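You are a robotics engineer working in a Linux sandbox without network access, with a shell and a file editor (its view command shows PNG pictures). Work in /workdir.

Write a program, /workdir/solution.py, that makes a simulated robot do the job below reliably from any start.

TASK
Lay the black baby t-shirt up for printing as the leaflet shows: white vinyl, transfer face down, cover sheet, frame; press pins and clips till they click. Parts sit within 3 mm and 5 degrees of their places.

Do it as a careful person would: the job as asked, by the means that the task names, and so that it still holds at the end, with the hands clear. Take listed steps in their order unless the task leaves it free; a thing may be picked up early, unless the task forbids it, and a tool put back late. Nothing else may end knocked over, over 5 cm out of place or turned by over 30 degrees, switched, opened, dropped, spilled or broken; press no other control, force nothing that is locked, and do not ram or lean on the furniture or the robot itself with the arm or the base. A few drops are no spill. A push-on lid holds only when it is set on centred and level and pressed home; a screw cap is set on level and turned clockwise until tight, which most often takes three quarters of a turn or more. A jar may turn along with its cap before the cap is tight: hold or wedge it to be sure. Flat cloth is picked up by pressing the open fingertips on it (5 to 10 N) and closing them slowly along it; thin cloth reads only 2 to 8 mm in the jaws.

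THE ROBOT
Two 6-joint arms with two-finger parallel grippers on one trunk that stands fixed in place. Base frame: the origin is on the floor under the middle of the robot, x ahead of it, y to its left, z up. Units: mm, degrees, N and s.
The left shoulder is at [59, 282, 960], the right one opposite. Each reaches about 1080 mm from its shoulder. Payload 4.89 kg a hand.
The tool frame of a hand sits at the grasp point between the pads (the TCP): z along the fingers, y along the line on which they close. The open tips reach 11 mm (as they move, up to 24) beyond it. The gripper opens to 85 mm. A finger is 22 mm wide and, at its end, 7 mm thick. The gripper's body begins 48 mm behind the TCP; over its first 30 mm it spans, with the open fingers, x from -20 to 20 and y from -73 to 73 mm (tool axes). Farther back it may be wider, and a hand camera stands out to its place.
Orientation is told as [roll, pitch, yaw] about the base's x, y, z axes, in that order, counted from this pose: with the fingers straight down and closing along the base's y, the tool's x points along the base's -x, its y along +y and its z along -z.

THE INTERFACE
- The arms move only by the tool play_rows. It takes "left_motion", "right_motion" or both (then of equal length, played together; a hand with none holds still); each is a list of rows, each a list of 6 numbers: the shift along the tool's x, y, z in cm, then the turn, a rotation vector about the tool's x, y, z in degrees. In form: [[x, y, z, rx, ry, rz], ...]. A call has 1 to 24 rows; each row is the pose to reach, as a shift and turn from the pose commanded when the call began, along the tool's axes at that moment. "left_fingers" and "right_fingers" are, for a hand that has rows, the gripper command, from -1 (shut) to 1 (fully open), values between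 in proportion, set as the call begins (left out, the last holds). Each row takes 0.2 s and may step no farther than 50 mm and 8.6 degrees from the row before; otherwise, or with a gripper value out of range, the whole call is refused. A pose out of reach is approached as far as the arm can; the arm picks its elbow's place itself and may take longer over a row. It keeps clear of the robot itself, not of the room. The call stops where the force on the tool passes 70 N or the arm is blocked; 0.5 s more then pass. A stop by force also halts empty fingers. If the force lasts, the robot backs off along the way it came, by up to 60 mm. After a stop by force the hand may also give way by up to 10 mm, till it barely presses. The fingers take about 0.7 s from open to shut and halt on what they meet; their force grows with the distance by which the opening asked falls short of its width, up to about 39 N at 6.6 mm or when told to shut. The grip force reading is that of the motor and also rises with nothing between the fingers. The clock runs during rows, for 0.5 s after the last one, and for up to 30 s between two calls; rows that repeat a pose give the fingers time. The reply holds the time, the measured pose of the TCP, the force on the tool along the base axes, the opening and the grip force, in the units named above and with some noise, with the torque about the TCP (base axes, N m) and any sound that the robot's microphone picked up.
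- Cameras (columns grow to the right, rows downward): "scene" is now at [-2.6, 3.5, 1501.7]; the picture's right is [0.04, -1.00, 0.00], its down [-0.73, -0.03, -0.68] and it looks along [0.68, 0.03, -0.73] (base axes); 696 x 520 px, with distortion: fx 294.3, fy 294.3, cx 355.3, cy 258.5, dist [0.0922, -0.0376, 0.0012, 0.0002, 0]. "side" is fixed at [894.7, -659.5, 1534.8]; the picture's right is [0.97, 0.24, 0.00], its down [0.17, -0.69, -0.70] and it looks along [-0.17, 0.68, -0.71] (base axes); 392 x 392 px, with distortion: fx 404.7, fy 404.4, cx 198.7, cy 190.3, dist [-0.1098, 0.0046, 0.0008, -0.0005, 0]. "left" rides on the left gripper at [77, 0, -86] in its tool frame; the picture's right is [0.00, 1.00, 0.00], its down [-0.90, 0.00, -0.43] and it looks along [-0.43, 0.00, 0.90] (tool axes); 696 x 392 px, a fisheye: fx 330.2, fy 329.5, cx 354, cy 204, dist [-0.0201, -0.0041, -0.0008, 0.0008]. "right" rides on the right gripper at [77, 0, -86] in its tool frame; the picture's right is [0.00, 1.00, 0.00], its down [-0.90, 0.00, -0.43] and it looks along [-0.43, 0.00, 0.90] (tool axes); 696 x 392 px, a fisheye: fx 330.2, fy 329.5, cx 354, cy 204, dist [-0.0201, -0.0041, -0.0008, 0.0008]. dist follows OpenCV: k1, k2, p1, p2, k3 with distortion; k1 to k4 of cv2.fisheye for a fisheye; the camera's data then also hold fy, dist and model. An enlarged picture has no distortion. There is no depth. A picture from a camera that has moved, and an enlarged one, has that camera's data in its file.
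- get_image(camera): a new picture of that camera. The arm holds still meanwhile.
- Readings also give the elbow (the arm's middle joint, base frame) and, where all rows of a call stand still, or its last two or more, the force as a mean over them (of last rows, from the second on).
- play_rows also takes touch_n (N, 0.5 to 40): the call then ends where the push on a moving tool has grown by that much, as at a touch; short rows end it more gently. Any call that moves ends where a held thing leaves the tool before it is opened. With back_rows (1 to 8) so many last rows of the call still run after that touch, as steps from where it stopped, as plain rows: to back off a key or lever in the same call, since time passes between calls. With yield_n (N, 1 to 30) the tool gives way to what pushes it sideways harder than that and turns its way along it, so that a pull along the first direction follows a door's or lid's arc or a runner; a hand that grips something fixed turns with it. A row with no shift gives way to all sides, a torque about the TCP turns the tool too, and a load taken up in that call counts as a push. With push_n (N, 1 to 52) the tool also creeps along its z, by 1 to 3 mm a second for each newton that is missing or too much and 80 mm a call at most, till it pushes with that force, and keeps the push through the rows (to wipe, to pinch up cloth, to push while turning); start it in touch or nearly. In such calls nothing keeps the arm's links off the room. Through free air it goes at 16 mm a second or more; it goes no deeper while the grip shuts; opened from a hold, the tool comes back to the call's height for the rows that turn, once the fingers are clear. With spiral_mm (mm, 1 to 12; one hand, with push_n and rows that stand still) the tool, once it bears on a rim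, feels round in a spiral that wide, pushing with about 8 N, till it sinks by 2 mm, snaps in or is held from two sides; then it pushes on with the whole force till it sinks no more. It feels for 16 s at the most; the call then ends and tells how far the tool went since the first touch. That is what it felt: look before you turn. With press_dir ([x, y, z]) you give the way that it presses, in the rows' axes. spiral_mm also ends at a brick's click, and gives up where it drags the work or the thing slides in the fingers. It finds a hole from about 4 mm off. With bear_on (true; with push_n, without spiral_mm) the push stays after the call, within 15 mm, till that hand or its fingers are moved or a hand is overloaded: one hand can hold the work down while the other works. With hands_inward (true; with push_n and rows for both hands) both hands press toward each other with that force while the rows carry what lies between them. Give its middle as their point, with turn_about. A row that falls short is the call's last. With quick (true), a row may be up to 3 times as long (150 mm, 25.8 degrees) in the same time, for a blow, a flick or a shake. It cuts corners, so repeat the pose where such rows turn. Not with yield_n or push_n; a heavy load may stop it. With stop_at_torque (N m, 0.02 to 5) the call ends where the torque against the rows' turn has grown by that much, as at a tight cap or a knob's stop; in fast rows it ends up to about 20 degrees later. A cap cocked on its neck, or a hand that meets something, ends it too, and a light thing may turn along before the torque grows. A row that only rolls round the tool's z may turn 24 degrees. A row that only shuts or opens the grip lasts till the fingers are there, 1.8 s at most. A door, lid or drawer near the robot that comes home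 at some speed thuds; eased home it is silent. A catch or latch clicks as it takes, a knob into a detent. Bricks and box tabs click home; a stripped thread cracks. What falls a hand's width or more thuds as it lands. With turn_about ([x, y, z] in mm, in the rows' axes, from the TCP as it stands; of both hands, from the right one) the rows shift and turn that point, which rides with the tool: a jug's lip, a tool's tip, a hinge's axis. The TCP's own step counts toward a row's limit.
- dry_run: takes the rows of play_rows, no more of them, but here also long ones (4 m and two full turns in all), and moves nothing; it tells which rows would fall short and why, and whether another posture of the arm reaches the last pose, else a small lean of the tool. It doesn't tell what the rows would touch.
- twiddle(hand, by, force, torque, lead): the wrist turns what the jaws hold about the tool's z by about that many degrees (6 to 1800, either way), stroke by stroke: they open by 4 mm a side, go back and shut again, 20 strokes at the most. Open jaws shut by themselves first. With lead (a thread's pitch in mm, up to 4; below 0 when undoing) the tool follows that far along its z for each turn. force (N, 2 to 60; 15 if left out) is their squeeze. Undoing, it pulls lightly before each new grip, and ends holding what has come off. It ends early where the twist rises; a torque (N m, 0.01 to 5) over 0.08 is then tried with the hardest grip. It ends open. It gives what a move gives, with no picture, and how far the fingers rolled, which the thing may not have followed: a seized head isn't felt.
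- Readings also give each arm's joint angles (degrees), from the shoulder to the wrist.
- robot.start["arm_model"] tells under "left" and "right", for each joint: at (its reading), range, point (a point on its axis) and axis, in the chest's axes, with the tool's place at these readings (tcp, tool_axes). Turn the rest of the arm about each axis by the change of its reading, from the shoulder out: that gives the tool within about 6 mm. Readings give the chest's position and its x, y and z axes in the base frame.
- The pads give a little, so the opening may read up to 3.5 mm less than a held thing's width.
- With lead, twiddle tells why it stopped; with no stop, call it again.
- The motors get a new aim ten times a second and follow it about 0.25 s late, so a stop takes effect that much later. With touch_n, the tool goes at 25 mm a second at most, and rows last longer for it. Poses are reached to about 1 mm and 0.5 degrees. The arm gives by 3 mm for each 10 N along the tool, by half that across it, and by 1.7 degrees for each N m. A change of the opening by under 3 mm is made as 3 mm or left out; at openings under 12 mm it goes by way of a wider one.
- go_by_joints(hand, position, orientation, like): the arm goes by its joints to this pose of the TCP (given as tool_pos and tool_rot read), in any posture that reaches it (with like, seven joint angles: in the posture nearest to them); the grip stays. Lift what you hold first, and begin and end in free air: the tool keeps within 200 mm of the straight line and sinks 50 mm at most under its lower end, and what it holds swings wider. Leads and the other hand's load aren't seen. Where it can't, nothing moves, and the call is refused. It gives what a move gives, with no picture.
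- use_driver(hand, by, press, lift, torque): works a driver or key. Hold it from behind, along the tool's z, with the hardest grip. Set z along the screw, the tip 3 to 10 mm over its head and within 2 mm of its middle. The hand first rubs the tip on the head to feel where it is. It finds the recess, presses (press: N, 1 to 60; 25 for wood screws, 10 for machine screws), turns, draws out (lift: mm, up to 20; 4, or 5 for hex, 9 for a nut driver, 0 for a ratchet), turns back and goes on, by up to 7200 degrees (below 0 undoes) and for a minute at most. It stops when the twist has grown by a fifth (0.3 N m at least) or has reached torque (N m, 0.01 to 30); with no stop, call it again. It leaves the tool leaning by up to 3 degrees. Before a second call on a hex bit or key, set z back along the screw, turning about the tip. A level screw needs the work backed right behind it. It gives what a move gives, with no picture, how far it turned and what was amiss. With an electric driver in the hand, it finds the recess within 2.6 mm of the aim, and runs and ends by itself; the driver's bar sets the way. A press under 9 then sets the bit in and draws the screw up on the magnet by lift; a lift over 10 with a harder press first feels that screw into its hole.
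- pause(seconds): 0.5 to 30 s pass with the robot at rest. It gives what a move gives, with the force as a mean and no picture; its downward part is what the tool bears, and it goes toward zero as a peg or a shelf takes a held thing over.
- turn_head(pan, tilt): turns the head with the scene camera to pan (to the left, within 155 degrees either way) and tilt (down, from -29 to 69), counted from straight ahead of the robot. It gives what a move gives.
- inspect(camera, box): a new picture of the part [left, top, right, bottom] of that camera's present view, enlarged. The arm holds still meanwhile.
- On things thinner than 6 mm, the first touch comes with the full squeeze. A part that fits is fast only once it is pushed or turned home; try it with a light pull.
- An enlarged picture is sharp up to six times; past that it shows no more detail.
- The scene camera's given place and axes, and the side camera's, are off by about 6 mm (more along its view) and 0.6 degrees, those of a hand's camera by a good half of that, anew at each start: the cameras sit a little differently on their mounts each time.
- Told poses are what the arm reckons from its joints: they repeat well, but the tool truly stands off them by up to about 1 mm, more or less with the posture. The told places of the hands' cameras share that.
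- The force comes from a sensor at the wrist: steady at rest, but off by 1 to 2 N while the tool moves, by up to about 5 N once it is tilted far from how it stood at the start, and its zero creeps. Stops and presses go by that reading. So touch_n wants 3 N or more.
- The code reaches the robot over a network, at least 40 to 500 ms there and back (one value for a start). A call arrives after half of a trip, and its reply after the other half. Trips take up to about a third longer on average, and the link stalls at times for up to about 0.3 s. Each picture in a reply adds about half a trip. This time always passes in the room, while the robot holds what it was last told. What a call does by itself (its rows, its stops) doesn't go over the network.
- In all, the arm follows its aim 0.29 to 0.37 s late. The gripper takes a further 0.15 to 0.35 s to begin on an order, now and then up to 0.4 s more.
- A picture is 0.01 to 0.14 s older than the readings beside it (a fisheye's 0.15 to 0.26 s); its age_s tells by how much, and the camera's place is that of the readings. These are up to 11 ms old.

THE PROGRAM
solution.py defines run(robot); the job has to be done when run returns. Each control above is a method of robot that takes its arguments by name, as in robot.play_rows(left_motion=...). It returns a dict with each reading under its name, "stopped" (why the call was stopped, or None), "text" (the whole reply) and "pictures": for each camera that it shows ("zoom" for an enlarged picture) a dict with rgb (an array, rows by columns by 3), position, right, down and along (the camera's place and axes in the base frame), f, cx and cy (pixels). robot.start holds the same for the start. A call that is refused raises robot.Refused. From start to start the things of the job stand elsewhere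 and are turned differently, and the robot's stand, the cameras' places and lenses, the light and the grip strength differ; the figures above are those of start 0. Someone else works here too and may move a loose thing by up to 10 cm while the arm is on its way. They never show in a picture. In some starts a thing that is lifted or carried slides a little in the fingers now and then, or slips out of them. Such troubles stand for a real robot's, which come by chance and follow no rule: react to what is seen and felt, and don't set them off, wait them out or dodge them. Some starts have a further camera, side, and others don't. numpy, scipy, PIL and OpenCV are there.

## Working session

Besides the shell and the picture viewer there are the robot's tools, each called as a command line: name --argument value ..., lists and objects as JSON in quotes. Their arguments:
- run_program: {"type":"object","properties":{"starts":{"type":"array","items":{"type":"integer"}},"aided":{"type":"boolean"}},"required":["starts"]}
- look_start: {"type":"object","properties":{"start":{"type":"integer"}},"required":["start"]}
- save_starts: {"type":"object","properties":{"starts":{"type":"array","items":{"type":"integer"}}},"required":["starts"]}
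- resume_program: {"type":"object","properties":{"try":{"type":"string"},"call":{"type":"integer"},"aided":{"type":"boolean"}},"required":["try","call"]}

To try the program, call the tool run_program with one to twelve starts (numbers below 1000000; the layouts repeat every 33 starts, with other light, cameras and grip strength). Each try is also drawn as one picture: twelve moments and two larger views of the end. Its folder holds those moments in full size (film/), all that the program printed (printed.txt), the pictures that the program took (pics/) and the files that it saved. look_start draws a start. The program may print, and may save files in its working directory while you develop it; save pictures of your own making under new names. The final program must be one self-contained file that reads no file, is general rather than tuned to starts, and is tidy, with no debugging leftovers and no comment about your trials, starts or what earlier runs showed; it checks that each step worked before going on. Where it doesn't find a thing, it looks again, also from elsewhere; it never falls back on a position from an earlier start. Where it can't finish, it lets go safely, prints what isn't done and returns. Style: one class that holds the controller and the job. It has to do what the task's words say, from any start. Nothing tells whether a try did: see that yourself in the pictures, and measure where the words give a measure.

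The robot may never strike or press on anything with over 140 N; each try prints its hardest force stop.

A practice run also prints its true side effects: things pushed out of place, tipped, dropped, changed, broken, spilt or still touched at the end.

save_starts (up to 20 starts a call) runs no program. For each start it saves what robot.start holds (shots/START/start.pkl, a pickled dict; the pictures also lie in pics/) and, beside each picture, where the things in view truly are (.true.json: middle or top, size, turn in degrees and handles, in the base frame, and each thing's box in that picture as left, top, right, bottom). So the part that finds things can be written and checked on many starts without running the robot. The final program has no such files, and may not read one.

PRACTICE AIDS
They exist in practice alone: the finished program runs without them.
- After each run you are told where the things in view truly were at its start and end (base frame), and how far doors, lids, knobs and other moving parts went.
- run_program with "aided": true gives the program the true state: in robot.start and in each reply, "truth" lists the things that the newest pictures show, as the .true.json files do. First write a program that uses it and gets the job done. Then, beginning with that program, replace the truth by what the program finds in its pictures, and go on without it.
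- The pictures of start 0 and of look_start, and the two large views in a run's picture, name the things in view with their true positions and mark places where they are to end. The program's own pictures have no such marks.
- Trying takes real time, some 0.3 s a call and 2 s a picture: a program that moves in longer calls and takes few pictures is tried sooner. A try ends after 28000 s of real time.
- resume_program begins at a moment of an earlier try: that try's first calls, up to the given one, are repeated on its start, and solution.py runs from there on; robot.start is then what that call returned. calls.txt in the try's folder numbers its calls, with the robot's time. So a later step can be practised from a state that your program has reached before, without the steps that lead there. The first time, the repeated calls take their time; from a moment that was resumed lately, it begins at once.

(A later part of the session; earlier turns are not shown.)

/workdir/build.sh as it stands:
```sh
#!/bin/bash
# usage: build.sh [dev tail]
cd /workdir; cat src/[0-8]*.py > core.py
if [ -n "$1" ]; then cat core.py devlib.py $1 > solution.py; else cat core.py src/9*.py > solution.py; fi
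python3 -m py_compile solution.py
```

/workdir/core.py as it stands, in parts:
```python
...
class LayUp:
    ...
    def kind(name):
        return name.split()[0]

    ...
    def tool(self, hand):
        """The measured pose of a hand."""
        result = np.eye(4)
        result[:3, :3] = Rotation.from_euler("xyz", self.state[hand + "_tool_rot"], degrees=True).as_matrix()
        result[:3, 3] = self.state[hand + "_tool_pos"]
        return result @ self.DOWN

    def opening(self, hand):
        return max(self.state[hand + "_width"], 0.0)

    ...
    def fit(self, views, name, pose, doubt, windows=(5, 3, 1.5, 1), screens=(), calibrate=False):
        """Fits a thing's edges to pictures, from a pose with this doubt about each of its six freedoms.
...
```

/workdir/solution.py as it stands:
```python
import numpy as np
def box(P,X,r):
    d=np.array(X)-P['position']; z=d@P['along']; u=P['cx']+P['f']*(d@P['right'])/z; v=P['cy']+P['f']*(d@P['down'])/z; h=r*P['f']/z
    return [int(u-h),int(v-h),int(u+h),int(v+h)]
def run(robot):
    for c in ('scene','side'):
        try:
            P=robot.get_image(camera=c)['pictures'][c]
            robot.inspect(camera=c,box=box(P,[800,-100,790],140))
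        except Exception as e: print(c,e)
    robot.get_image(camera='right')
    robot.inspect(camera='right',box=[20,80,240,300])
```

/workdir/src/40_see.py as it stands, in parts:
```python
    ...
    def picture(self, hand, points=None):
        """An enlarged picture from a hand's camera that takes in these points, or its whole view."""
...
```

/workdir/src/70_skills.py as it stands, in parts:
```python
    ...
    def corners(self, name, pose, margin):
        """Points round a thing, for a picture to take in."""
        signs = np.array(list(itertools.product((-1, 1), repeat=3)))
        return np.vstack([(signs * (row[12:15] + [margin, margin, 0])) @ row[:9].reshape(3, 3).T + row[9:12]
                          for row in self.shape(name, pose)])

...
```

```bash
cd /workdir && cat src/55_spot.py src/60_plan.py src/70_skills.py
```

```text
    # ------------------------------------------------------------------ finding the parts

    def screens(self, *without, margin=0.0):
        """The solids that may hide a thing: the furniture and all other things."""
        rows = self.clutter(*without)
        rows[:, 12:15] += margin
        return np.vstack([self.furniture, rows])

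    def table_plan(self, views, near, span, step, screens, height=0.0):
        """A plan view of the table's top round a point, or of all of it."""
        middle = self.table[:3, 3] if near is None else np.r_[near[:2], self.table[2, 3]]
        grid, tones, seen = self.plan_view(views, middle + (0, 0, height), self.TABLE_HALF if near is None else span,
                                           step, screens)
        inside = np.abs(self.apply(np.linalg.inv(self.table), grid)[..., :2]) < np.subtract(self.TABLE_HALF, 2)
        return grid, tones, seen & inside.all(2)

    def spot_flat(self, name, views, near=None):
        """The pose of a flat part that lies on the table, or None."""
        screens = self.screens(name)
        grid, tones, seen = self.table_plan(views, near, 230, 2.0, screens, 7.0 if name == "shirt" else 1.0)
        part = self.FLAT[name]
        plates = part["plates"] if name == "frame" else part["plates"][:1]
        patches = [(-1, self.grown(plate, 8)) for plate in plates] + [(1, plate) for plate in plates]
        if name in ("vinyl", "transfer"):
            patches.append((0, (-35, 35, -35, 35)))
        if name == "shirt":
            patches = [(weight, self.grown(self.CLOTH, by)) for weight, by in ((-1, 16), (0, 8), (1, 0))]
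        evidence = seen * (2.0 * self.coloured(tones, "red" if name == "pad" else name) - 1)
        middle = self.level(0, np.mean([box[2:] for _, box in patches]), 0)
        centred = [(weight, np.subtract(box, [0, 0, middle[1, 3], middle[1, 3]])) for weight, box in patches]
        score, rough = self.match(grid, evidence, centred, range(0, 180, 3))
        rough[2, 3] = self.table[2, 3]
        self.scores = [score]
        if score < 0.3:
            return None
        around = self.patch(rough, (-105, 105, -105, 105))[None]
        view = max(views, key=lambda view: self.sample(view, around)[1].mean() ** 2 * view["f"]
                   / np.linalg.norm(view["told"][:3, 3] - rough[:3, 3]) ** 2)
        fits = []
        for turn in (0, 90, 180, 270) if name == "shirt" else (0, 180):
            pose = rough @ self.level(0, 0, 0, turn) @ np.linalg.inv(middle)
            self.dbg.append(('rough', name, pose))
            pose, share = self.fit([view], name, pose, [3, 3, 0.5, 0.02, 0.02, 2], (4.5, 3, 2, 1.5), screens)
            fits.append((share + self.tab_seen(name, view, pose), share, pose))
        self.scores += [x for fit in fits for x in fit[:2]]
        _, share, pose = max(fits, key=lambda fit: fit[0])
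        return pose if share > (0.2 if name == "shirt" else 0.4) else None

    def tab_seen(self, name, view, pose):
        """How well a picture bears out the tab's place: by its hue, or by the edges of the shirt's board."""
        if name == "shirt":
            own, pixels, normals, strength = self.trace(view, name, pose, 2.0, ())
            error = np.abs(np.sum((self.project(view, self.apply(pose, own))[0] - pixels) * normals, axis=1))
            jutting = (np.abs(own[:, 0]) > 64) | (own[:, 1] > 96)
            return np.sum(strength[jutting] * (error[jutting] < 2)) / max(jutting.sum(), 1)
        x, y, turn, width, _, top = self.FLAT[name]["tabs"][0]
        across, up = np.meshgrid(np.linspace(-0.4, 0.4, 5) * width, np.linspace(0.1, 0.8, 4) * top)
        tones, seen = self.sample(view, self.apply(pose @ self.level(x, y, 0, turn), np.dstack([across, 0 * up, up])))
        hue = np.array(self.COLOURS["red" if name == "pad" else name][:2])
        return np.mean(np.where(seen, (tones - self.wood_tone(view))[..., :2] @ hue > 0.4 * hue @ hue, 0.5))

    def spot_block(self, views):
        """The pose of the wooden pin block, by its two dark holes, or None."""
        screens = self.screens("block", margin=3.0)
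        best = (0.3, None)
        for view in views:
            grid, tones, seen = self.table_plan([view], None, None, 1.5, screens, self.BLOCK[5])
            dark = cv2.morphologyEx(tones[..., 2], cv2.MORPH_BLACKHAT, np.ones((9, 9), np.uint8))
            count, _, stats, centres = cv2.connectedComponentsWithStats(np.uint8(seen & (dark > 0.5)))
            holes = [grid[0, 0] + 1.5 * np.r_[centres[i], 0] for i in range(1, count)
                     if stats[i, 4] > 6 and stats[i, 2:4].max() < 10]
            for one, other in itertools.combinations(holes, 2):
                if abs(np.linalg.norm(one - other) - 2 * self.BLOCK_HOLES[1][0]) < 4:
                    rough = self.level(*(one + other)[:2] / 2, self.table[2, 3],
                                       np.degrees(np.arctan2(*(one - other)[1::-1])))
                    pose, share = self.fit([view], "block", rough, [2, 2, 0.5, 0.02, 0.02, 3], (3, 1.5), screens)
                    best = max(best, (share, pose), key=lambda option: option[0])
        self.scores = [best[0]]
        return best[1]

    def sighted(self, view, point, height):
        """The point at a height that lies before a point of the table in a picture."""
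        eye = self.camera(view)[:3, 3]
        return point + (eye - point) * height / (eye[2] - point[2])

    def lying_pin(self, middle, heading):
        """The pose of a pin that rests on its collar and its tip."""
        return (self.level(*middle[:2], self.table[2, 3] + 5.8, heading) @ self.pose(turn=(0, 95.1, 0))
                @ self.pose((0, 0, -self.PIN_LENGTH / 2)))

    @staticmethod
    def likeness(kind, tones):
        """How much tones are like a clip's red or a pin's bare metal."""
        return tones[..., 0] / 0.7 if kind == "clip" else (tones[..., 1] - tones[..., 0] / 2) / 0.22

    def collar_seen(self, view, pose):
        """How much more metal shows beside the pin at its collar than at the like place near its tip."""
        eye = self.apply(np.linalg.inv(pose), self.camera(view)[:3, 3])
        side = np.array([-eye[1], eye[0], 0]) / np.hypot(*eye[:2])
        collar = np.array([s * r * side + (0, 0, z) for s in (-1, 1) for r in (4.7, 5.5) for z in (12, 13.5, 15)])
        points = np.stack([collar, collar * [1, 1, -1] + (0, 0, self.PIN_LENGTH)])
        metal = self.likeness("pin", self.sample(view, self.apply(pose, points))[0]).mean(1)
        return metal[0] - metal[1]

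    def spot_small(self, kind, view, without, near=None, span=60):
        """Pins or clips on the table in one picture, as (merit, pose)."""
        screens = self.screens(*without, margin=1.5)
        grid, tones, seen = self.table_plan([view], near, span, 1.0, screens)
        like = np.float32(self.likeness(kind, tones))
        if kind == "pin":
            like = cv2.morphologyEx(like * seen, cv2.MORPH_TOPHAT, np.ones((21, 21), np.uint8))
        evidence = seen * np.clip(4 * like - 2, -1, 1)
        heat = cv2.GaussianBlur(np.float32(evidence > 0), (0, 0), 4)
        found = []
        for _ in range(8):
            _, peak, _, (column, row) = cv2.minMaxLoc(heat)
            if peak < 0.35:
                break
            part = np.s_[max(row - 42, 0):row + 43, max(column - 42, 0):column + 43]
            cv2.circle(heat, (column, row), 14, 0, -1)
            if kind == "clip":
                rough = self.level(*self.sighted(view, grid[row, column], self.CLIP_HEIGHT / 2)[:2], self.table[2, 3])
                pose, merit = self.fit([view], kind, rough, [5, 5, 0.05, 0.02, 0.02, 0.02], (5, 3, 1.5, 1), screens)
                found += [(merit * peak, pose)] * bool(merit > 0.4)
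                continue
            merit, rough = self.match(grid[part], evidence[part], self.PIN_PATCHES, range(0, 180, 4))
            core = np.abs(self.apply(np.linalg.inv(rough), grid)[..., :2] / (22, 2.5)).max(2) < 1
            heat[cv2.dilate(np.uint8(core), np.ones((11, 11))) > 0] = 0
            if merit > 0.55 and evidence[core].mean() > 0.3:
                middle = self.sighted(view, rough[:3, 3], 6.5)
                fits = [self.fit([view], kind, self.lying_pin(middle, self.yaw_of(rough) + turn),
                                 [0.1, 2, 3, 4, 0.1, 0.02], (2.5, 1.5, 1), screens)[0] for turn in (0, 180)]
                self.scores = [self.collar_seen(view, fit) for fit in fits]
                found.append((merit, max(fits, key=lambda fit: self.collar_seen(view, fit))))
                self.dbg.append(('   pin', [merit, evidence[core].mean(), *middle[:2], *self.scores]))
        return found

    def middle(self, name, pose):
        """The middle of a thing."""
        kind = self.kind(name)
        if kind in self.ROUND:
            return self.apply(pose, (0, 0, self.ROUND[kind][-1][0] / 2))
        return self.apply(pose, (0, np.mean(self.FLAT[kind]["plates"][0][2:]) if kind in ("pad", "shirt") else 0, 0))

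    def take_stock(self, views):
        """Finds every part that isn't laid yet; returns the names of those not found."""
        loose = [name for name in self.PARTS if name not in self.laid]
        for name in loose + ["block"]:
            self.things.pop(name, None)
        for name in [name for name in loose if name in self.FLAT]:
            pose = self.spot_flat(name, views)
            self.dbg.append((name, self.scores))
            if pose is not None:
                self.things[name] = pose
        for kind in ("clip", "pin"):
            found = sorted((item for view in views for item in self.spot_small(kind, view, ())), key=lambda item: -item[0])
            self.dbg.append((kind, [(round(m, 2), *self.middle(kind, p)[:2].round()) for m, p in found]))
            names, taken = [name for name in loose if self.kind(name) == kind], []
            for _, pose in found:
                middle = self.middle(kind, pose)
                if names and all(np.linalg.norm(middle - other) > 12 for other in taken):
                    taken.append(middle)
                    self.things[names.pop(0)] = pose
        block = self.spot_block(views)
        if block is not None:
            self.things["block"] = block
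        return [name for name in loose if name not in self.things]

    # ------------------------------------------------------------------ planning grips

    def grips(self, name, pose):
        """Ways to grip a thing that rests at a pose: costs, tool poses and the opening to come with."""
        kind, options = self.kind(name), []
        if kind in self.FLAT:
            part = self.FLAT[kind]
            for (x, y, turn, _, _, top), flip, lean in itertools.product(part["tabs"], (0, 180), range(-48, 49, 8)):
                height = part["thick"] + 2.5 + 11 * abs(np.sin(np.radians(lean)))
                along = -np.tan(np.radians(lean)) * max(top - height, 0) / 2
                tab = pose @ self.level(x, y, 0, turn + flip)
                options.append((abs(lean) / 4, tab @ self.tool_pose((along, 0, height), 0, lean)))
        elif kind == "clip":
            for yaw, lean, aside in itertools.product(range(0, 360, 10), range(-30, 41, 10), (0, -3, 3, -6, 6)):
                height = 4 + 11 * abs(np.sin(np.radians(lean)))
                along = aside - np.tan(np.radians(lean)) * (self.CLIP_HEIGHT - height) / 2
                options.append((abs(lean) / 2 + 1.5 * abs(aside),
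                                self.level(*pose[:3, 3], yaw) @ self.tool_pose((along, 0, height), 0, lean)))
        else:
            heading = np.degrees(np.arctan2(pose[1, 2], pose[0, 2]))
            for flip, slope, station in itertools.product((0, 180), range(-30, 61, 5), range(27, 41, 2)):
                lean = slope if flip == 0 else -slope
                sine, cosine = np.sin(np.radians(slope)), np.cos(np.radians(slope))
                spot = self.apply(pose, (0, 0, station))
                low = self.level(*spot[:2], pose[2, 3] - 7.9, heading)
                along = -11 * cosine * np.clip(slope / 25, -1, 1)
                if station + along - 11 * cosine + 6 * abs(sine) < 18:
                    continue
                tips = (along, 0, 0.8 + 11 * abs(sine))
                options.append((abs(station - 33) / 3, low @ self.tool_pose(tips, flip, lean)))
        costs, tools = zip(*options)
        return np.array(costs), np.array(tools)

    def ease(self, hand, tools, kind, clutter):
        """A cost for how tight a hand finds these poses and the way up from them; infinite if too tight."""
        costs = np.full(len(tools), np.inf)
        spare = self.reach(hand, tools)
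        index = np.flatnonzero(spare > 6)
        gap = np.full(len(index), 100.0)
        for height in (0, 20, self.HOVER, self.HOVER + 30 * (kind in self.FLAT)):
            if len(index):
                room = self.room(hand, tools[index] + self.pose((0, 0, height)) - np.eye(4), self.OPENING[kind], clutter)
                gap = np.minimum(gap, room)
                index, gap = index[gap > 1.2], gap[gap > 1.2]
        costs[index] = 20 / gap + np.maximum(50 - spare[index], 0) / 8
        return costs

    def plan(self, name, pose, goals, clutter=None):
        """The best (hand, tool pose, goal) for taking a thing from a pose to one of the goals, or None."""
        kind = self.kind(name)
        clutter = self.clutter(name) if clutter is None else clutter
        costs, tools = self.grips(name, pose)
        best = (np.inf, None)
        for hand in self.HANDS:
            totals = costs + self.ease(hand, tools, kind, clutter)
            order = [i for i in np.argsort(totals) if np.isfinite(totals[i])]
            size = max(1, 400 // len(goals))
            for first in range(0, len(order), size):
                chunk = order[first:first + size]
                if totals[chunk[0]] >= best[0] or (best[1] is not None and first > 0):
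                    break
                placed = (np.array(goals) @ np.linalg.inv(pose))[None] @ tools[chunk][:, None]
                placed = placed.reshape(-1, 4, 4)
                slant = np.degrees(np.arccos(np.clip(-placed[:, 2, 2], -1, 1)))
                fine = slant < 61
                if fine.any():
                    sums = np.repeat(totals[chunk], len(goals))
                    sums[~fine] = np.inf
                    sums[fine] += self.ease(hand, placed[fine], kind, clutter) + slant[fine] / 20
                    which = int(sums.argmin())
                    if sums[which] < best[0]:
                        best = (sums[which], (hand, tools[chunk[which // len(goals)]], goals[which % len(goals)]))
        return best[1]

    def places(self, name):
        """The poses in which a part may end."""
        kind, platen = self.kind(name), self.things["platen"]
        if kind in self.FLAT:
            return [platen @ self.level(0, 0, self.FLAT[kind]["seat"], turn) for turn in (0, 180)[:1 + (kind == "frame")]]
        spots, height = (self.PIN_HOLES, -self.PIN_STUB) if kind == "pin" else (self.POSTS, self.CLIP_SEAT)
        taken = [self.things[other][:2, 3] for other in self.laid if self.kind(other) == kind]
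        return [platen @ self.level(x, y, height, turn) for x, y in spots for turn in range(0, 360, 15)
                if all(np.linalg.norm(self.apply(platen, (x, y, 0))[:2] - other) > 20 for other in taken)]

    # ------------------------------------------------------------------ taking and laying

    def corners(self, name, pose, margin):
        """Points round a thing, for a picture to take in."""
        signs = np.array(list(itertools.product((-1, 1), repeat=3)))
        return np.vstack([(signs * (row[12:15] + [margin, margin, 0])) @ row[:9].reshape(3, 3).T + row[9:12]
                          for row in self.shape(name, pose)])

    def restock(self):
        """Looks the table over, from other places if need be, till every loose part is found."""
        views = []
        for _ in range(3):
            views = self.survey(views) + views
            missing = self.take_stock(views)
            if not missing:
                return
        raise RuntimeError("not found: " + ", ".join(missing))

    def locate(self, name):
        """Measures a loose part from close by."""
        kind, views = self.kind(name), []
        for _ in range(3):
            near = self.middle(name, self.things[name])
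            span = 115 if kind in self.FLAT else 40
            views.append(self.look(self.patch(self.level(*near), (-span, span, -span, span)),
                                   distance=260.0 if kind in self.FLAT else 220.0, unlike=views))
            if kind in self.FLAT:
                pose = self.spot_flat(name, views[-1:], near)
            else:
                found = self.spot_small(kind, views[-1], (name,), near, span)
                pose = max(found, key=lambda item: item[0])[1] if found else None
            if pose is None:
                self.restock()
                continue
            self.things[name] = pose
            if kind != "pin" or self.collar_seen(views[-1], pose) > 0.35:
                return
        raise RuntimeError(f"the {name} could not be measured")

    def remeasure(self, name, hand):
        """The pose of a resting part as the hand over it sees it, or None if it isn't where it was."""
        kind, pose, screens = self.kind(name), self.things[name], self.screens(name)
        view = self.picture(hand, self.corners(name, pose, 8))
        doubt = {"pin": [0.1, 1.5, 2, 2, 0.1, 0.02], "clip": [3, 3, 0.3, 0.02, 0.02, 0.02]}
        pose, share = self.fit([view], name, pose, doubt.get(kind, [3, 3, 0.7, 0.05, 0.05, 1.5]), (3.5, 2, 1.2, 1), screens)
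        self.say("remeasure", name, round(share, 2), self.twist(np.linalg.inv(self.things[name]) @ pose))
        return pose if share > 0.3 else None

    def pick(self, name, hand, tool):
        """Grips a resting part and lifts it; returns whether it is held."""
        kind = self.kind(name)
        grip = np.linalg.inv(self.things[name]) @ tool
        self.travel(hand, self.raised(tool, self.HOVER), self.OPENING[kind])
        pose = self.remeasure(name, hand)
        if pose is None:
            return False
        self.things[name], tool = pose, pose @ grip
        self.line(hand, self.raised(tool, 26))
        self.settle(hand, self.raised(tool, 26))
        touched = self.feel(hand, self.raised(tool, -3.0 if kind == "pin" else 0.0))
        self.say("down", touched is not None, self.tool(hand)[:3, 3] - tool[:3, 3], self.force(hand))
        if touched and self.tool(hand)[2, 3] > tool[2, 3] + 2.5:
            self.line(hand, self.raised(tool, self.HOVER))
            return False
        if kind == "pin":
            pose = self.raised(pose, self.tool(hand)[2, 3] - tool[2, 3] + 0.8)
        width = self.set_fingers(hand, 0.0)
        self.say("width", width, self.state[hand + "_grip_force"], self.force(hand))
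        held = np.linalg.inv(self.tool(hand)) @ pose
        held[1, 3] = np.linalg.inv(grip)[1, 3]
        self.held = dict(name=name, hand=hand, pose=held)
        del self.things[name]
        self.line(hand, self.raised(self.tool(hand), 12), step=4.0)
        self.line(hand, self.raised(tool, self.HOVER + 30 * (kind in self.FLAT)))
        self.say("lifted", self.opening(hand), self.force(hand), self.state[hand + "_wrist_torque"])
        return self.check_hold()

    def check_hold(self, view=None):
        """Measures how the part sits in the fingers; returns whether it is still there."""
        name, hand, held = self.held["name"], self.held["hand"], self.held["pose"]
        kind, pose = self.kind(name), self.tool(hand) @ held
        view = view or self.picture(hand, self.corners(name, pose, 8))
        if kind in self.FLAT:
            pose, share = self.fit([view], name, pose, [2, 1, 2, 3, 3, 1], (7, 4, 2, 1.2, 1))
        else:
            pose, share = self.fit([view], name, pose, [1, 1, 1, 2, 2, 0.02], (3, 2, 1.2, 1))
        self.say("hold", round(share, 2), self.twist(np.linalg.inv(self.tool(hand) @ held) @ pose))
        if kind in self.FLAT:
            self.held["pose"] = np.linalg.inv(self.tool(hand)) @ pose
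        return share > 0.3

    def carry_pose(self, pose):
        """The tool pose that puts the held part at a pose."""
        return pose @ np.linalg.inv(self.held["pose"])

    def sight_platen(self, hand, view, screens):
        """The platen's pose as one picture shows it."""
        pose, share = self.fit([view], "platen", self.platen[hand], [1, 1, 0.5, 0.02, 0.02, 0.3], (2.5, 1.5, 1), screens)
        self.say("platen", round(share, 2), self.twist(np.linalg.inv(self.platen[hand]) @ pose))
        return pose if share > 0.4 else self.platen[hand]

    def let_go(self):
        name, hand = self.held["name"], self.held["hand"]
        self.things[name] = self.tool(hand) @ self.held["pose"]
        self.held = None
        self.set_fingers(hand, self.OPENING[self.kind(name)])
        self.line(hand, self.raised(self.tool(hand), self.HOVER))

    def lay_flat(self, goal):
        """Lowers the held flat part to its place on the platen."""
        name, hand = self.held["name"], self.held["hand"]
        place = np.linalg.inv(self.things["platen"]) @ goal
        entry = 8.0 if name == "pad" else self.PIN_TOP + 4 - place[2, 3]
        platen = self.platen[hand]
        self.travel(hand, self.carry_pose(self.raised(platen @ place, 58 - place[2, 3])))
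        for height in (entry + 8, entry):
            pose = self.tool(hand) @ self.held["pose"]
            view = self.picture(hand, np.vstack([self.corners(name, pose, 5), self.corners("platen", platen, 0)]))
            self.check_hold(view)
            platen = self.sight_platen(hand, view, np.vstack([self.clutter("platen"), self.shape(name, pose)]))
            self.line(hand, self.carry_pose(self.raised(platen @ place, height)), step=6.0)
        self.settle(hand, self.carry_pose(self.raised(platen @ place, entry)), 0.4)
        f0 = self.force(hand)
        touched = self.feel(hand, self.carry_pose(self.raised(platen @ place, -6)), 4.0, 1.2)
        self.say("laid", touched is not None, self.twist(np.linalg.inv(platen) @ self.tool(hand) @ self.held["pose"]), self.force(hand) - f0)
        self.let_go()
        view = self.picture(hand, self.corners(name, self.things[name], 8))
        pose, share = self.fit([view], name, self.things[name], [2, 2, 3, 2, 2, 1], (4, 2, 1.2, 1))
        self.say("rests", round(share, 2), self.twist(np.linalg.inv(platen) @ pose))
        self.things[name] = pose

    def push_home(self, goal):
        """Sets the held pin into its hole or the held clip onto its post."""
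        name, hand = self.held["name"], self.held["hand"]
        kind = self.kind(name)
        place = np.linalg.inv(self.things["platen"]) @ goal
        entry = self.PIN_STUB if kind == "pin" else self.POST_TOP - self.CLIP_SEAT
        goal = self.platen[hand] @ place
        self.travel(hand, self.carry_pose(self.raised(goal, self.HOVER + 10)))
        self.check_hold()
        self.line(hand, self.carry_pose(self.raised(goal, entry + 4)))
        self.settle(hand, self.carry_pose(self.raised(goal, entry + 4)), 0.4)
        self.picture(hand, self.corners(name, self.raised(goal, entry), 14))
        f0 = self.force(hand)
        touched = self.feel(hand, self.carry_pose(self.raised(goal, -2)), 4.0, 1.0)
        self.say("touch", touched is not None, self.twist(np.linalg.inv(goal) @ self.tool(hand) @ self.held["pose"]), self.force(hand) - f0)
        self.picture(hand, self.corners(name, self.raised(goal, entry), 14))
        down = (-self.tool(hand)[2, :3]).tolist()
        self.rows(hand, [self.tool(hand)] * 6, push_n=40.0, spiral_mm=4.0, press_dir=down)
        self.say("pushed", self.twist(np.linalg.inv(goal) @ self.tool(hand) @ self.held["pose"]), self.force(hand) - f0, self.opening(hand))
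        self.picture(hand, self.corners(name, goal, 14))
        self.let_go()
        self.picture(hand, self.corners(name, goal, 14))
        self.things[name] = goal
```

```bash
cd /workdir && cat devlib.py d3.py ck.py off.py t5.py mm.py; ls runs shots start0/pics
```

```text
import pickle, time, traceback
np.set_printoptions(suppress=True, precision=2, linewidth=170)
class Dev(LayUp):
    def __init__(self, robot):
        if 'left' not in robot.start.get('pictures',{}) or 'right' not in robot.start['pictures']:
            robot.start['pictures']={h:dict(f=330.2,cx=354,cy=204) for h in self.HANDS}
        super().__init__(robot); self.cks={}; self.log=[]; self.truth={}; self.ncall=0; self.t0=time.time()
        self.keep(robot.start)
    def keep(self, r):
        if r.get('truth'): self.truth=r['truth']
    def say(self,*a): print(f"[{self.ncall} t={self.state['time']:.0f}]",*a)
    def note(self, r):
        self.ncall+=1; self.keep(r)
        known=('time','left_','right_','chest','head pan','left joints','right joints')
        extra=[l for l in r['text'].split('\n') if not l.startswith(known)]
        super().note(r)
        extra=[l.replace('the force on the tool changed by as much as was asked; the commanded pose now lies on the row\'s line, as far along as the tool got','TOUCH') for l in extra]
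        if extra: self.say('   >>',' | '.join(extra)[:300])
        return r
    def enlarged(self, camera, box):
        keep={}
        def grab(rgb): keep['rgb']=rgb; return LayUp.tones(rgb)
        self.tones=grab
        v=super().enlarged(camera, box); self.ncall+=1
        v['n']=self.ncall; v['rgb']=keep['rgb']
        self.log.append({**{k:x for k,x in v.items() if k not in('tones','fingers')},'tag':[f.name for f in traceback.extract_stack()][-6:-1],'things':dict(self.things),'held':dict(self.held) if self.held else None,
            'tool':None if camera=='scene' else self.tool(camera),'opening':None if camera=='scene' else self.opening(camera),'lens_error':dict(self.lens_error)})
        return v
    def dump(self):
        pickle.dump(dict(views=self.log,lens_error=self.lens_error,platen=self.platen,table=self.table,wood=self.wood,things=self.things,laid=self.laid,cks=self.cks),open('log.pkl','wb'))
    def show(self,T): return np.r_[T[:3,3],self.yaw_of(T),self.tilt_of(T)]
    NM={'silicone pad':('pad',24.5),'black baby t-shirt':('shirt',28.5),'white vinyl sheet':('vinyl',-10),'sunrise transfer card':('transfer',-10),'brown cover sheet':('cover',-10),'hold-down frame':('frame',0),'pin block':('block',0),'register pin':('pin',0),'push clip':('clip',0)}
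    KEYS=('lenses','lens_error','wood','platen','things','laid','held')
    def checkpoint(self,tag):
        import copy
        self.cks[tag]=(self.state['time'],copy.deepcopy({k:getattr(self,k) for k in self.KEYS})); self.say('==',tag)
    def restore(self,blob):
        import base64
        for k,v in pickle.loads(base64.b64decode(blob)).items(): setattr(self,k,v)
        self.set_platen(self.things['platen'])
CK=None
def run(robot):
    J=Dev(robot)
    try:
        if CK: J.restore(CK)
        else: J.find_workplace(); J.restock()
        for name in ORDER:
            if name in J.laid: continue
            J.checkpoint(name)
            J.locate(name)
            r=J.plan(name,J.things[name],J.places(name))
            if r is None: J.say('no plan',name); break
            hand,tool,goal=r; J.say(name,hand,'lean',np.degrees(np.arcsin(tool[2,0])))
            if not J.pick(name,hand,tool): J.say('pick failed'); break
            (J.lay_flat if name in J.FLAT else J.push_home)(goal); J.laid.append(name)
        J.checkpoint('end')
    finally:
        J.dump(); print('cpu',time.process_time(),'wall',time.time()-J.t0)
ORDER=['pad','pin 1','pin 2']
# usage: ck.py run tag  -> appends CK to solution.py, prints the call number
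import sys,pickle,base64,re
run,tag=sys.argv[1:3]; t,st=pickle.load(open(f'runs/{run}/log.pkl','rb'))['cks'][tag]
open('solution.py','a').write(f"\nCK={base64.b64encode(pickle.dumps(st))!r}\n")
print(t); L=open(f'runs/{run}/calls.txt').read().split('\n')
for l in L:
    m=re.findall(r'[\d.]+',l)
    if len(m)>1 and abs(float(m[1])-t)<1.5: print(l[:100])
from core import *
import pickle
from mm import mont
class Fake:
    def __init__(s,start): s.start=start
def job(s=0): return LayUp(Fake(pickle.load(open(f'shots/{s}/start.pkl','rb'))))
def oldview(l,opening=85):
    P=l['pic']; told=np.eye(4); told[:3,:3]=Rotation.from_matrix(np.array([P['right'],P['down'],P['along']]).T).as_matrix(); told[:3,3]=P['position']
    T=np.eye(4); T[:3,3],T[:3,:3]=l['pose']
    return dict(hand=l['h'],told=told,f=P['f'],centre=np.array([P['cx'],P['cy']]),tones=LayUp.tones(P['rgb']),tool=T,opening=opening,rgb=P['rgb'])
def draw(J,v,name,pose,window=1.5,screens=(),crop=True,size=600,gain=True):
    own,px,n,st=J.trace(v,name,pose,window,screens); at,d=J.project(v,J.apply(pose,own))
    e=np.sum((at-px)*n,1)*d/v['f']
    im=v['rgb']; lo=np.zeros(2); k=1.
    if crop and len(at):
        c=(at.min(0)+at.max(0))/2; h=np.ptp(at,axis=0).max()/2*1.15+4; lo=c-h; k=size/(2*h)
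        im=cv2.warpAffine(im,np.array([[k,0,-k*lo[0]],[0,k,-k*lo[1]]]),(size,size),flags=cv2.INTER_CUBIC)
    if gain: im=np.clip(255*(im/max(np.percentile(im,97),1)*.9)**.8,0,255).astype(np.uint8)
    im=np.ascontiguousarray(im)
    for a,ee,s in zip((at-lo)*k,e,st): cv2.circle(im,tuple((a*16).astype(int)),14,(0,255,0) if abs(ee)<.5 and s>.3 else (255,0,255),-1,cv2.LINE_AA,4)
    return im
np.set_printoptions(suppress=True,precision=2,linewidth=150)
def load(run):
    L=pickle.load(open(f'runs/{run}/log.pkl','rb')); J=job(0)
    J.lens_error.update(L['lens_error']); J.platen=L['platen']; J.wood=L['wood']; J.things=dict(L['things']); J.laid=L['laid']
    if L['table'] is not None: J.set_table(L['table'])
    for v in L['views']:
        v['tones']=LayUp.tones(v['rgb'])
        v['fingers']=np.zeros(v['rgb'].shape[:2],np.uint8) if v['tool'] is None else J.finger_mask(v,v['tool'],v['opening'])
    return J,L['views']
def sceneview(s):
    P=pickle.load(open(f'shots/{s}/start.pkl','rb'))['pictures']['scene']
    K=np.array([[P['f'],0,P['cx']],[0,P['f'],P['cy']],[0,0,1]]); rgb=cv2.undistort(P['rgb'],K,np.array(P['dist']))
    told=np.eye(4); told[:3,:3]=Rotation.from_matrix(np.array([P['right'],P['down'],P['along']]).T).as_matrix(); told[:3,3]=P['position']
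    return dict(hand='scene',told=told,f=P['f'],centre=np.array([P['cx'],P['cy']]),tones=LayUp.tones(rgb),fingers=np.zeros(rgb.shape[:2],np.uint8),rgb=rgb)
def show(T): return np.r_[T[:3,3],LayUp.yaw_of(T),LayUp.tilt_of(T)]
def rgbplan(J,views,middle,half,step,screens=()):
    vs=[dict(v,tones=v['rgb'].astype(np.float32),wood=np.zeros(3)) for v in views]
    g,t,s=J.plan_view(vs,middle,half,step,screens); return g,np.clip(t,0,255).astype(np.uint8)
def truth(s):
    import json,glob
    out=[]
    for f in glob.glob(f'shots/{s}/**/*.true.json',recursive=True):
        d=json.load(open(f)); d=d if isinstance(d,list) else d.get('things',d)
        for t in d:
            if not any(t['name']==o['name'] and t.get('centre')==o.get('centre') for o in out): out.append(t)
    return out
from t4 import *
def world(s):
    J=job(s); tr=truth(s); b=[t for t in tr if t['name']=='pin block']
    c=np.array(b[0]['centre'])-[600,265,727] if b else None
    J.set_platen(J.level(732+c[0],50+c[1],742,-90)); n={'pin':0,'clip':0}
    rng=np.random.default_rng(s)
    for t in tr:
        if t['name'] not in NM: continue
        k,o=NM[t['name']]
        if k in n:
            n[k]+=1; J.things[f'{k} {n[k]}']=J.level(*t['centre'][:2],720) if k=='clip' else J.lying_pin(t['centre'],t['yaw']+(90 if t.get('size',[1,0])[0]<t.get('size',[1,0])[1] else 0)+180*rng.integers(2))
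        else: J.things[k]=J.level(*t['centre'][:2],720,t['yaw'])@J.level(0,-o,0)
    return J
if __name__=='__main__':
  for s in range(20):
    J=world(s); out=[]; t=time.time()
    for name in J.PARTS:
        if name not in J.things: out.append(name+'?'); continue
        G=J.places(name); r=J.plan(name,J.things[name],G)
        if r is None: out.append(name.upper()+':NONE'); J.things[name]=G[0]
        else:
            h,T,g=r; sl=np.degrees(np.arcsin(T[2,0])); out.append(f"{name[:3]}:{h[0]}{sl:.0f}"); J.things[name]=g
        J.laid.append(name)
    print(s,' '.join(out),f'{time.time()-t:.0f}s',flush=True)
import sys,numpy as np,cv2
from PIL import Image
def mont(ims,cols,out='v/m.png',scale=1):
    ims=[np.array(Image.open(i).convert('RGB')) if isinstance(i,str) else i for i in ims]
    ims=[np.dstack([i]*3) if i.ndim==2 else i for i in ims]
    if scale!=1: ims=[cv2.resize(i,None,fx=scale,fy=scale,interpolation=cv2.INTER_AREA if scale<1 else cv2.INTER_CUBIC) for i in ims]
    H=max(i.shape[0] for i in ims);W=max(i.shape[1] for i in ims)
    rows=(len(ims)+cols-1)//cols
    M=np.zeros((rows*H,cols*W,3),np.uint8)
    for k,i in enumerate(ims): M[k//cols*H:k//cols*H+i.shape[0],k%cols*W:k%cols*W+i.shape[1]]=i
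    Image.fromarray(M).save(out)
if __name__=='__main__':
    mont(sys.argv[3:],int(sys.argv[1]),scale=float(sys.argv[2]))
runs:
002_start0
003_start0
004_start0
005_start0
006_start0
006_start3
006_start7
007_start1
007_start12
007_start15
007_start18
007_start3
007_start7
008_start12
009_start18
010_start18

shots:
0
1
10
11
12
13
14
15
16
17
18
19
2
3
4
5
6
7
8
9

start0/pics:
000_left.json
000_left.png
000_right.json
000_right.png
000_scene.json
000_scene.png
000_side.json
000_side.png
```

View /workdir/start0/pics/000_side.png

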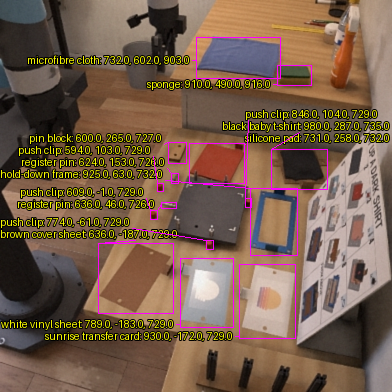

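```bash
cd /workdir && ls runs/009_start18 runs/009_start18/* | head -80; cat runs/009_start18/printed.txt | tail -50; tail -30 runs/009_start18/calls.txt; ls v | head -50
```

```text
runs/009_start18/calls.txt
runs/009_start18/film.png
runs/009_start18/log.pkl
runs/009_start18/printed.txt
runs/009_start18/solution.py

runs/009_start18:
calls.txt
film
film.png
log.pkl
pics
printed.txt
solution.py

runs/009_start18/film:
00_0s.png
01_11s.png
02_32s.png
03_46s.png
04_70s.png
05_82s.png
06_108s.png
07_123s.png
08_150s.png
09_168s.png
10_200s.png
11_215s.png

runs/009_start18/pics:
000_left.json
000_left.png
000_right.json
000_right.png
000_scene.json
000_scene.png
000_side.json
000_side.png
008_zoom.json
008_zoom.png
012_zoom.json
012_zoom.png
015_zoom.json
015_zoom.png
017_zoom.json
017_zoom.png
021_zoom.json
021_zoom.png
024_zoom.json
024_zoom.png
026_zoom.json
026_zoom.png
029_zoom.json
029_zoom.png
036_zoom.json
036_zoom.png
038_zoom.json
038_zoom.png
041_zoom.json
041_zoom.png
044_zoom.json
044_zoom.png
046_zoom.json
046_zoom.png
049_zoom.json
049_zoom.png
051_zoom.json
051_zoom.png
054_zoom.json
054_zoom.png
056_zoom.json
056_zoom.png
059_zoom.json
059_zoom.png
066_zoom.json
066_zoom.png
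068_zoom.json
068_zoom.png
071_zoom.json
071_zoom.png
[54 t=123] == pad
[59 t=142] pad right lean 23.999911393271503
[64 t=159] remeasure pad 0.94 [ 1.5  -1.07  0.54 -0.01  0.    0.03]
[67 t=167] down False [0.28 0.29 0.3 ] [-0.4  0.3  1.4]
[68 t=168] width 3.2 37.5 [0.  1.  1.3]
[70 t=172] lifted 3.2 [-0.2  0.2 -0.1] [-0.12, -0.09, 0.01]
[71 t=172] hold 0.63 [ 0.12  2.29 -0.03  0.19 -0.29  0.26]
[73 t=176] hold 0.64 [-0.28  0.33  0.07  0.16 -0.54 -0.  ]
[73 t=176] platen 0.83 [-0.27  0.24  0.06 -0.    0.   -0.05]
[75 t=179] hold 0.61 [ 0.11  1.38  0.23  0.35  0.23 -0.17]
[75 t=179] platen 0.86 [-0.52 -0.26  0.1  -0.    0.   -0.04]
[80 t=187]    >> stopped in row 7 (right hand): TOUCH
[80 t=187] laid True [ 0.1  -0.31  3.32  0.06 -0.09  0.17] [0.6 0.3 0.8]
[83 t=191] rests 0.87 [ 0.56  0.35  2.26 -0.2  -0.38  0.2 ]
[83 t=191] == pin 1
[85 t=195] pin 1 right lean -35.0
[87 t=200] remeasure pin 1 0.39 [ 0.   -0.59  0.17  0.46  0.    0.  ]
[90 t=209]    >> stopped in row 21 (right hand): TOUCH
[90 t=209] down True [-0.41  0.16 -0.84] [ 1.8 -1.2  1.4]
[91 t=211] width 8.1 41.7 [ 1.8 -0.7  0.7]
[93 t=214] lifted 8.1 [ 2.4 -0.7 -0.4] [0.11, 0.27, -0.25]
[94 t=214] hold 0.0 [ 0. -0.  0.  0.  0.  0.]
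[94 t=214] pick failed
[94 t=214] == end
cpu 10.301704588 wall 163.51951599121094
65 160.7 s play_rows
66 162.2 s play_rows
67 166.8 s play_rows
68 168.4 s play_rows
69 170.3 s play_rows
70 172.3 s play_rows
71 172.5 s inspect
72 176.3 s play_rows
73 176.6 s inspect
74 179.0 s play_rows
75 179.2 s inspect
76 181.0 s play_rows
77 182.4 s play_rows
78 183.8 s play_rows
79 185.3 s play_rows
80 187.4 s play_rows
81 188.8 s play_rows
82 190.9 s play_rows
83 191.1 s inspect
84 195.4 s play_rows
85 195.6 s inspect
86 200.4 s play_rows
87 200.6 s inspect
88 202.6 s play_rows
89 204.2 s play_rows
90 209.2 s play_rows
91 210.6 s play_rows
92 212.4 s play_rows
93 214.3 s play_rows
94 214.5 s inspect
m.png
m2.png
```

```bash
cd /workdir && python3 mm.py 3 0.7 runs/009_start18/pics/06[4-9]_zoom.png runs/009_start18/pics/0[78]*_zoom.png; ls runs/009_start18/pics/*zoom.png | tail -12; ls runs/010_start18/pics; cat runs/010_start18/printed.txt | tail
```

```text
runs/009_start18/pics/066_zoom.png
runs/009_start18/pics/068_zoom.png
runs/009_start18/pics/071_zoom.png
runs/009_start18/pics/078_zoom.png
runs/009_start18/pics/085_zoom.png
runs/009_start18/pics/093_zoom.png
runs/009_start18/pics/095_zoom.png
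runs/009_start18/pics/098_zoom.png
runs/009_start18/pics/107_zoom.png
runs/009_start18/pics/109_zoom.png
runs/009_start18/pics/112_zoom.png
runs/009_start18/pics/120_zoom.png
096_zoom.json
096_zoom.png
097_scene.json
097_scene.png
098_zoom.json
098_zoom.png
099_side.json
099_side.png
100_zoom.json
100_zoom.png
101_right.json
101_right.png
102_zoom.json
102_zoom.png
```

View /workdir/v/m.png

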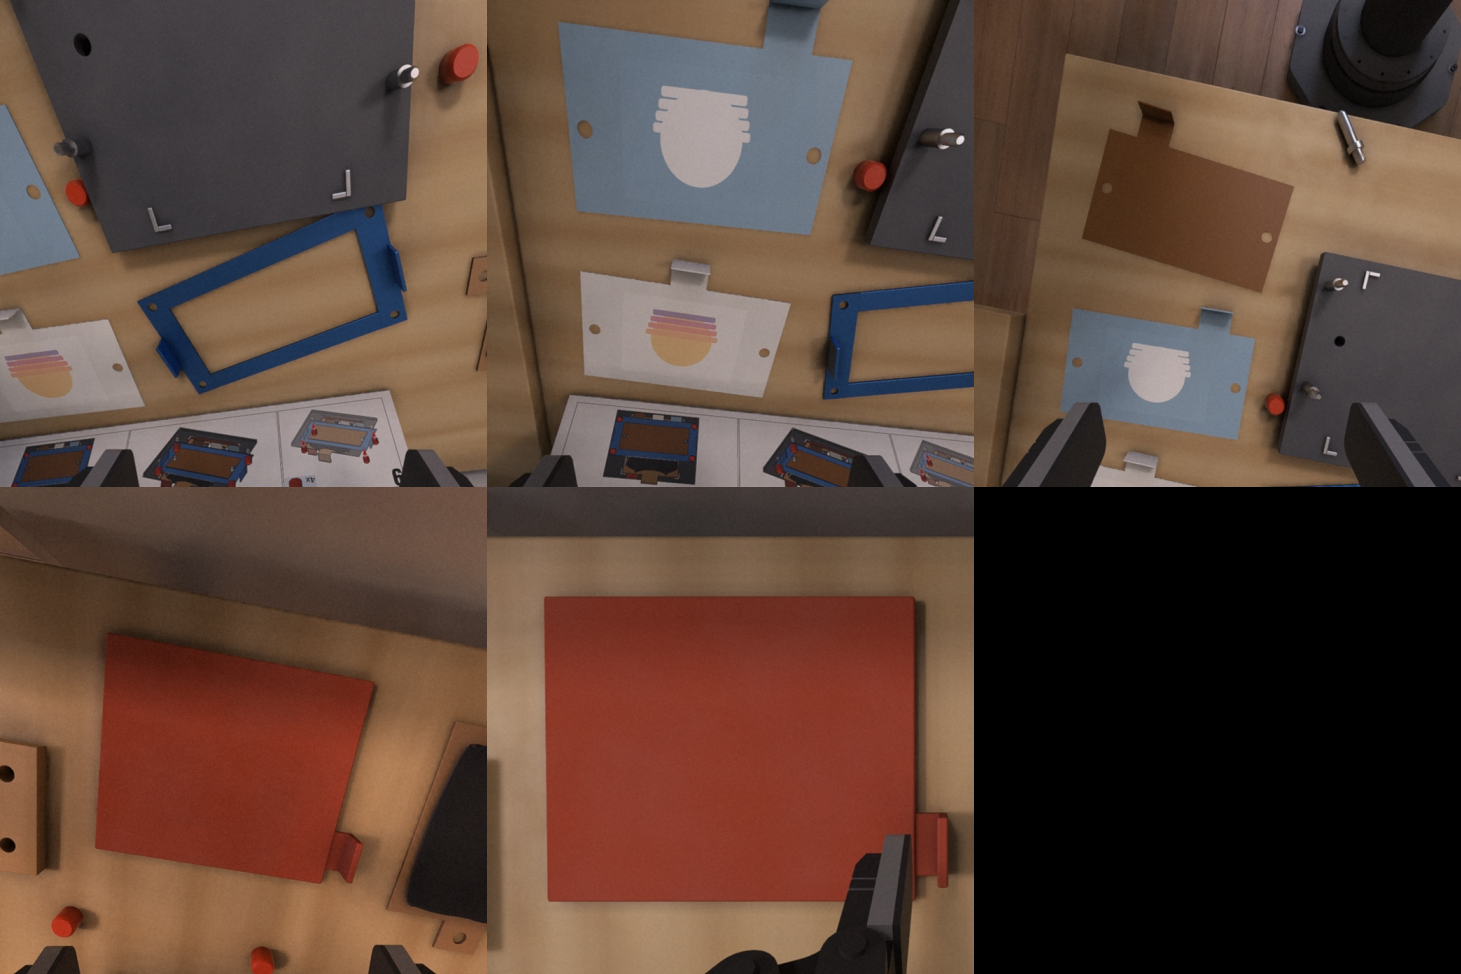

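```bash
cd /workdir && python3 mm.py 3 0.7 runs/009_start18/pics/09[358]_zoom.png runs/009_start18/pics/107_zoom.png runs/010_start18/pics/098_zoom.png runs/010_start18/pics/100_zoom.png
```

```text
(no output)
```

View /workdir/v/m.png

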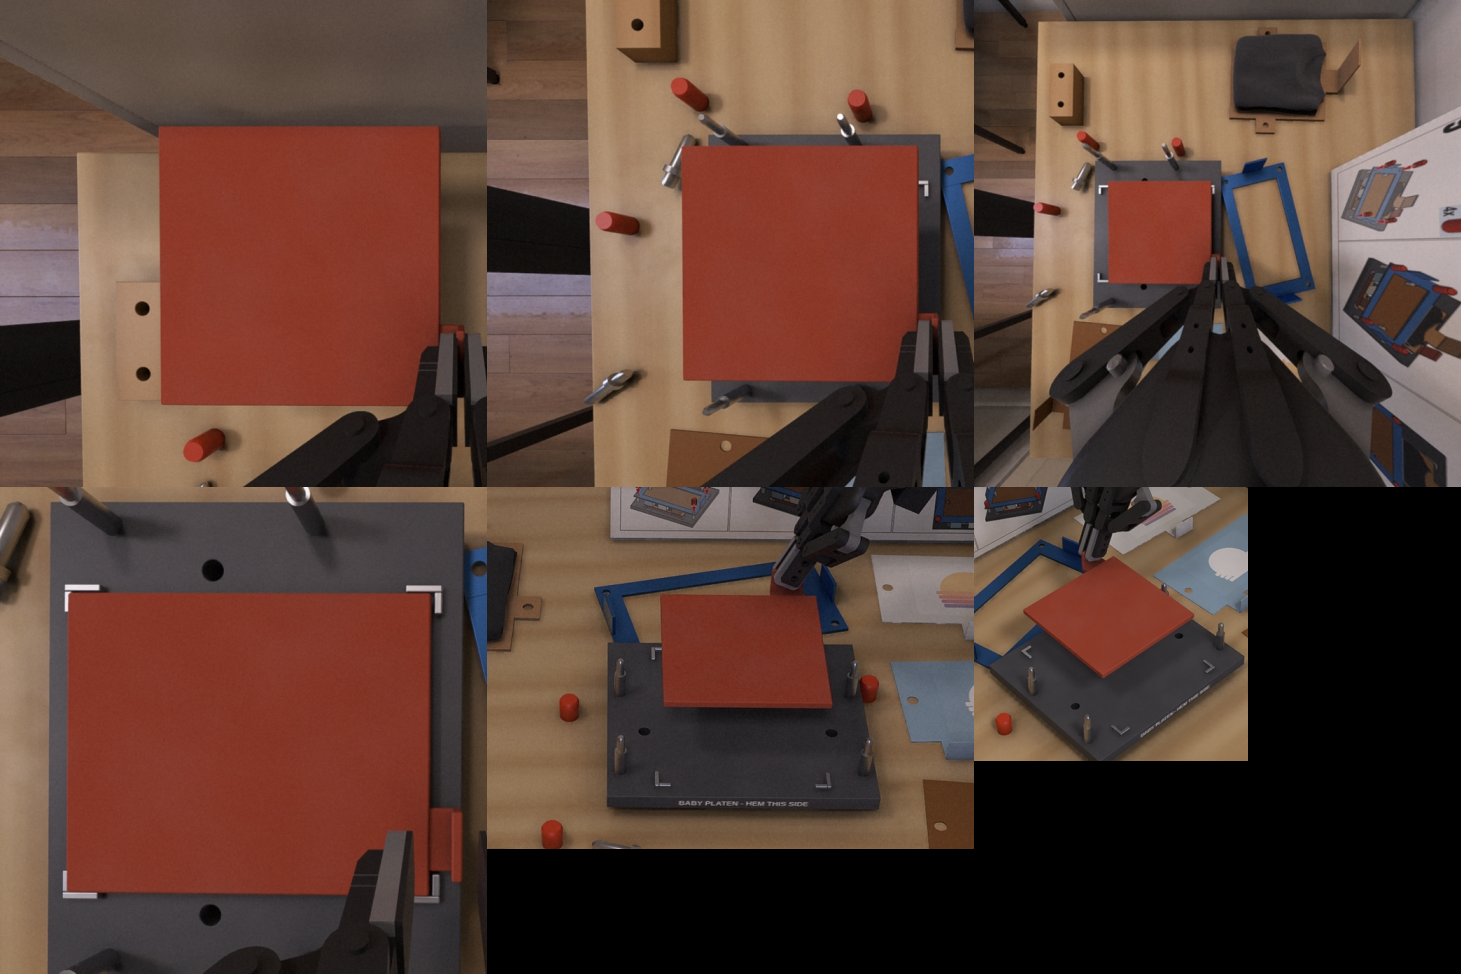

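```bash
cd /workdir && python3 - <<'E'
import re
s=open('src/70_skills.py').read()
s=s.replace('''        kind, pose = self.kind(name), self.tool(hand) @ held
        view = view or self.picture(hand, self.corners(name, pose, 8))
        if kind in self.FLAT:
            pose, share = self.fit([view], name, pose, [2, 1, 2, 3, 3, 1], (7, 4, 2, 1.2, 1))
        else:
            pose, share = self.fit([view], name, pose, [1, 1, 1, 2, 2, 0.02], (3, 2, 1.2, 1))
''','''        kind, pose = self.kind(name), self.tool(hand) @ held
        view = view or self.picture(hand, self.corners(name, pose, 8))
        if kind in self.ROUND:
            return abs(self.opening(hand) - 2 * self.ROUND[kind][0][1]) < 2
        pose, share = self.fit([view], name, pose, [2, 0.2, 2, 3, 3, 1], (7, 4, 2, 1.2, 1))
''')
open('src/70_skills.py','w').write(s)
E
./build.sh d3.py && python3 ck.py 009_start18 "pin 1"
```

```text
190.9
82 190.9 s play_rows
83 191.1 s inspect
```

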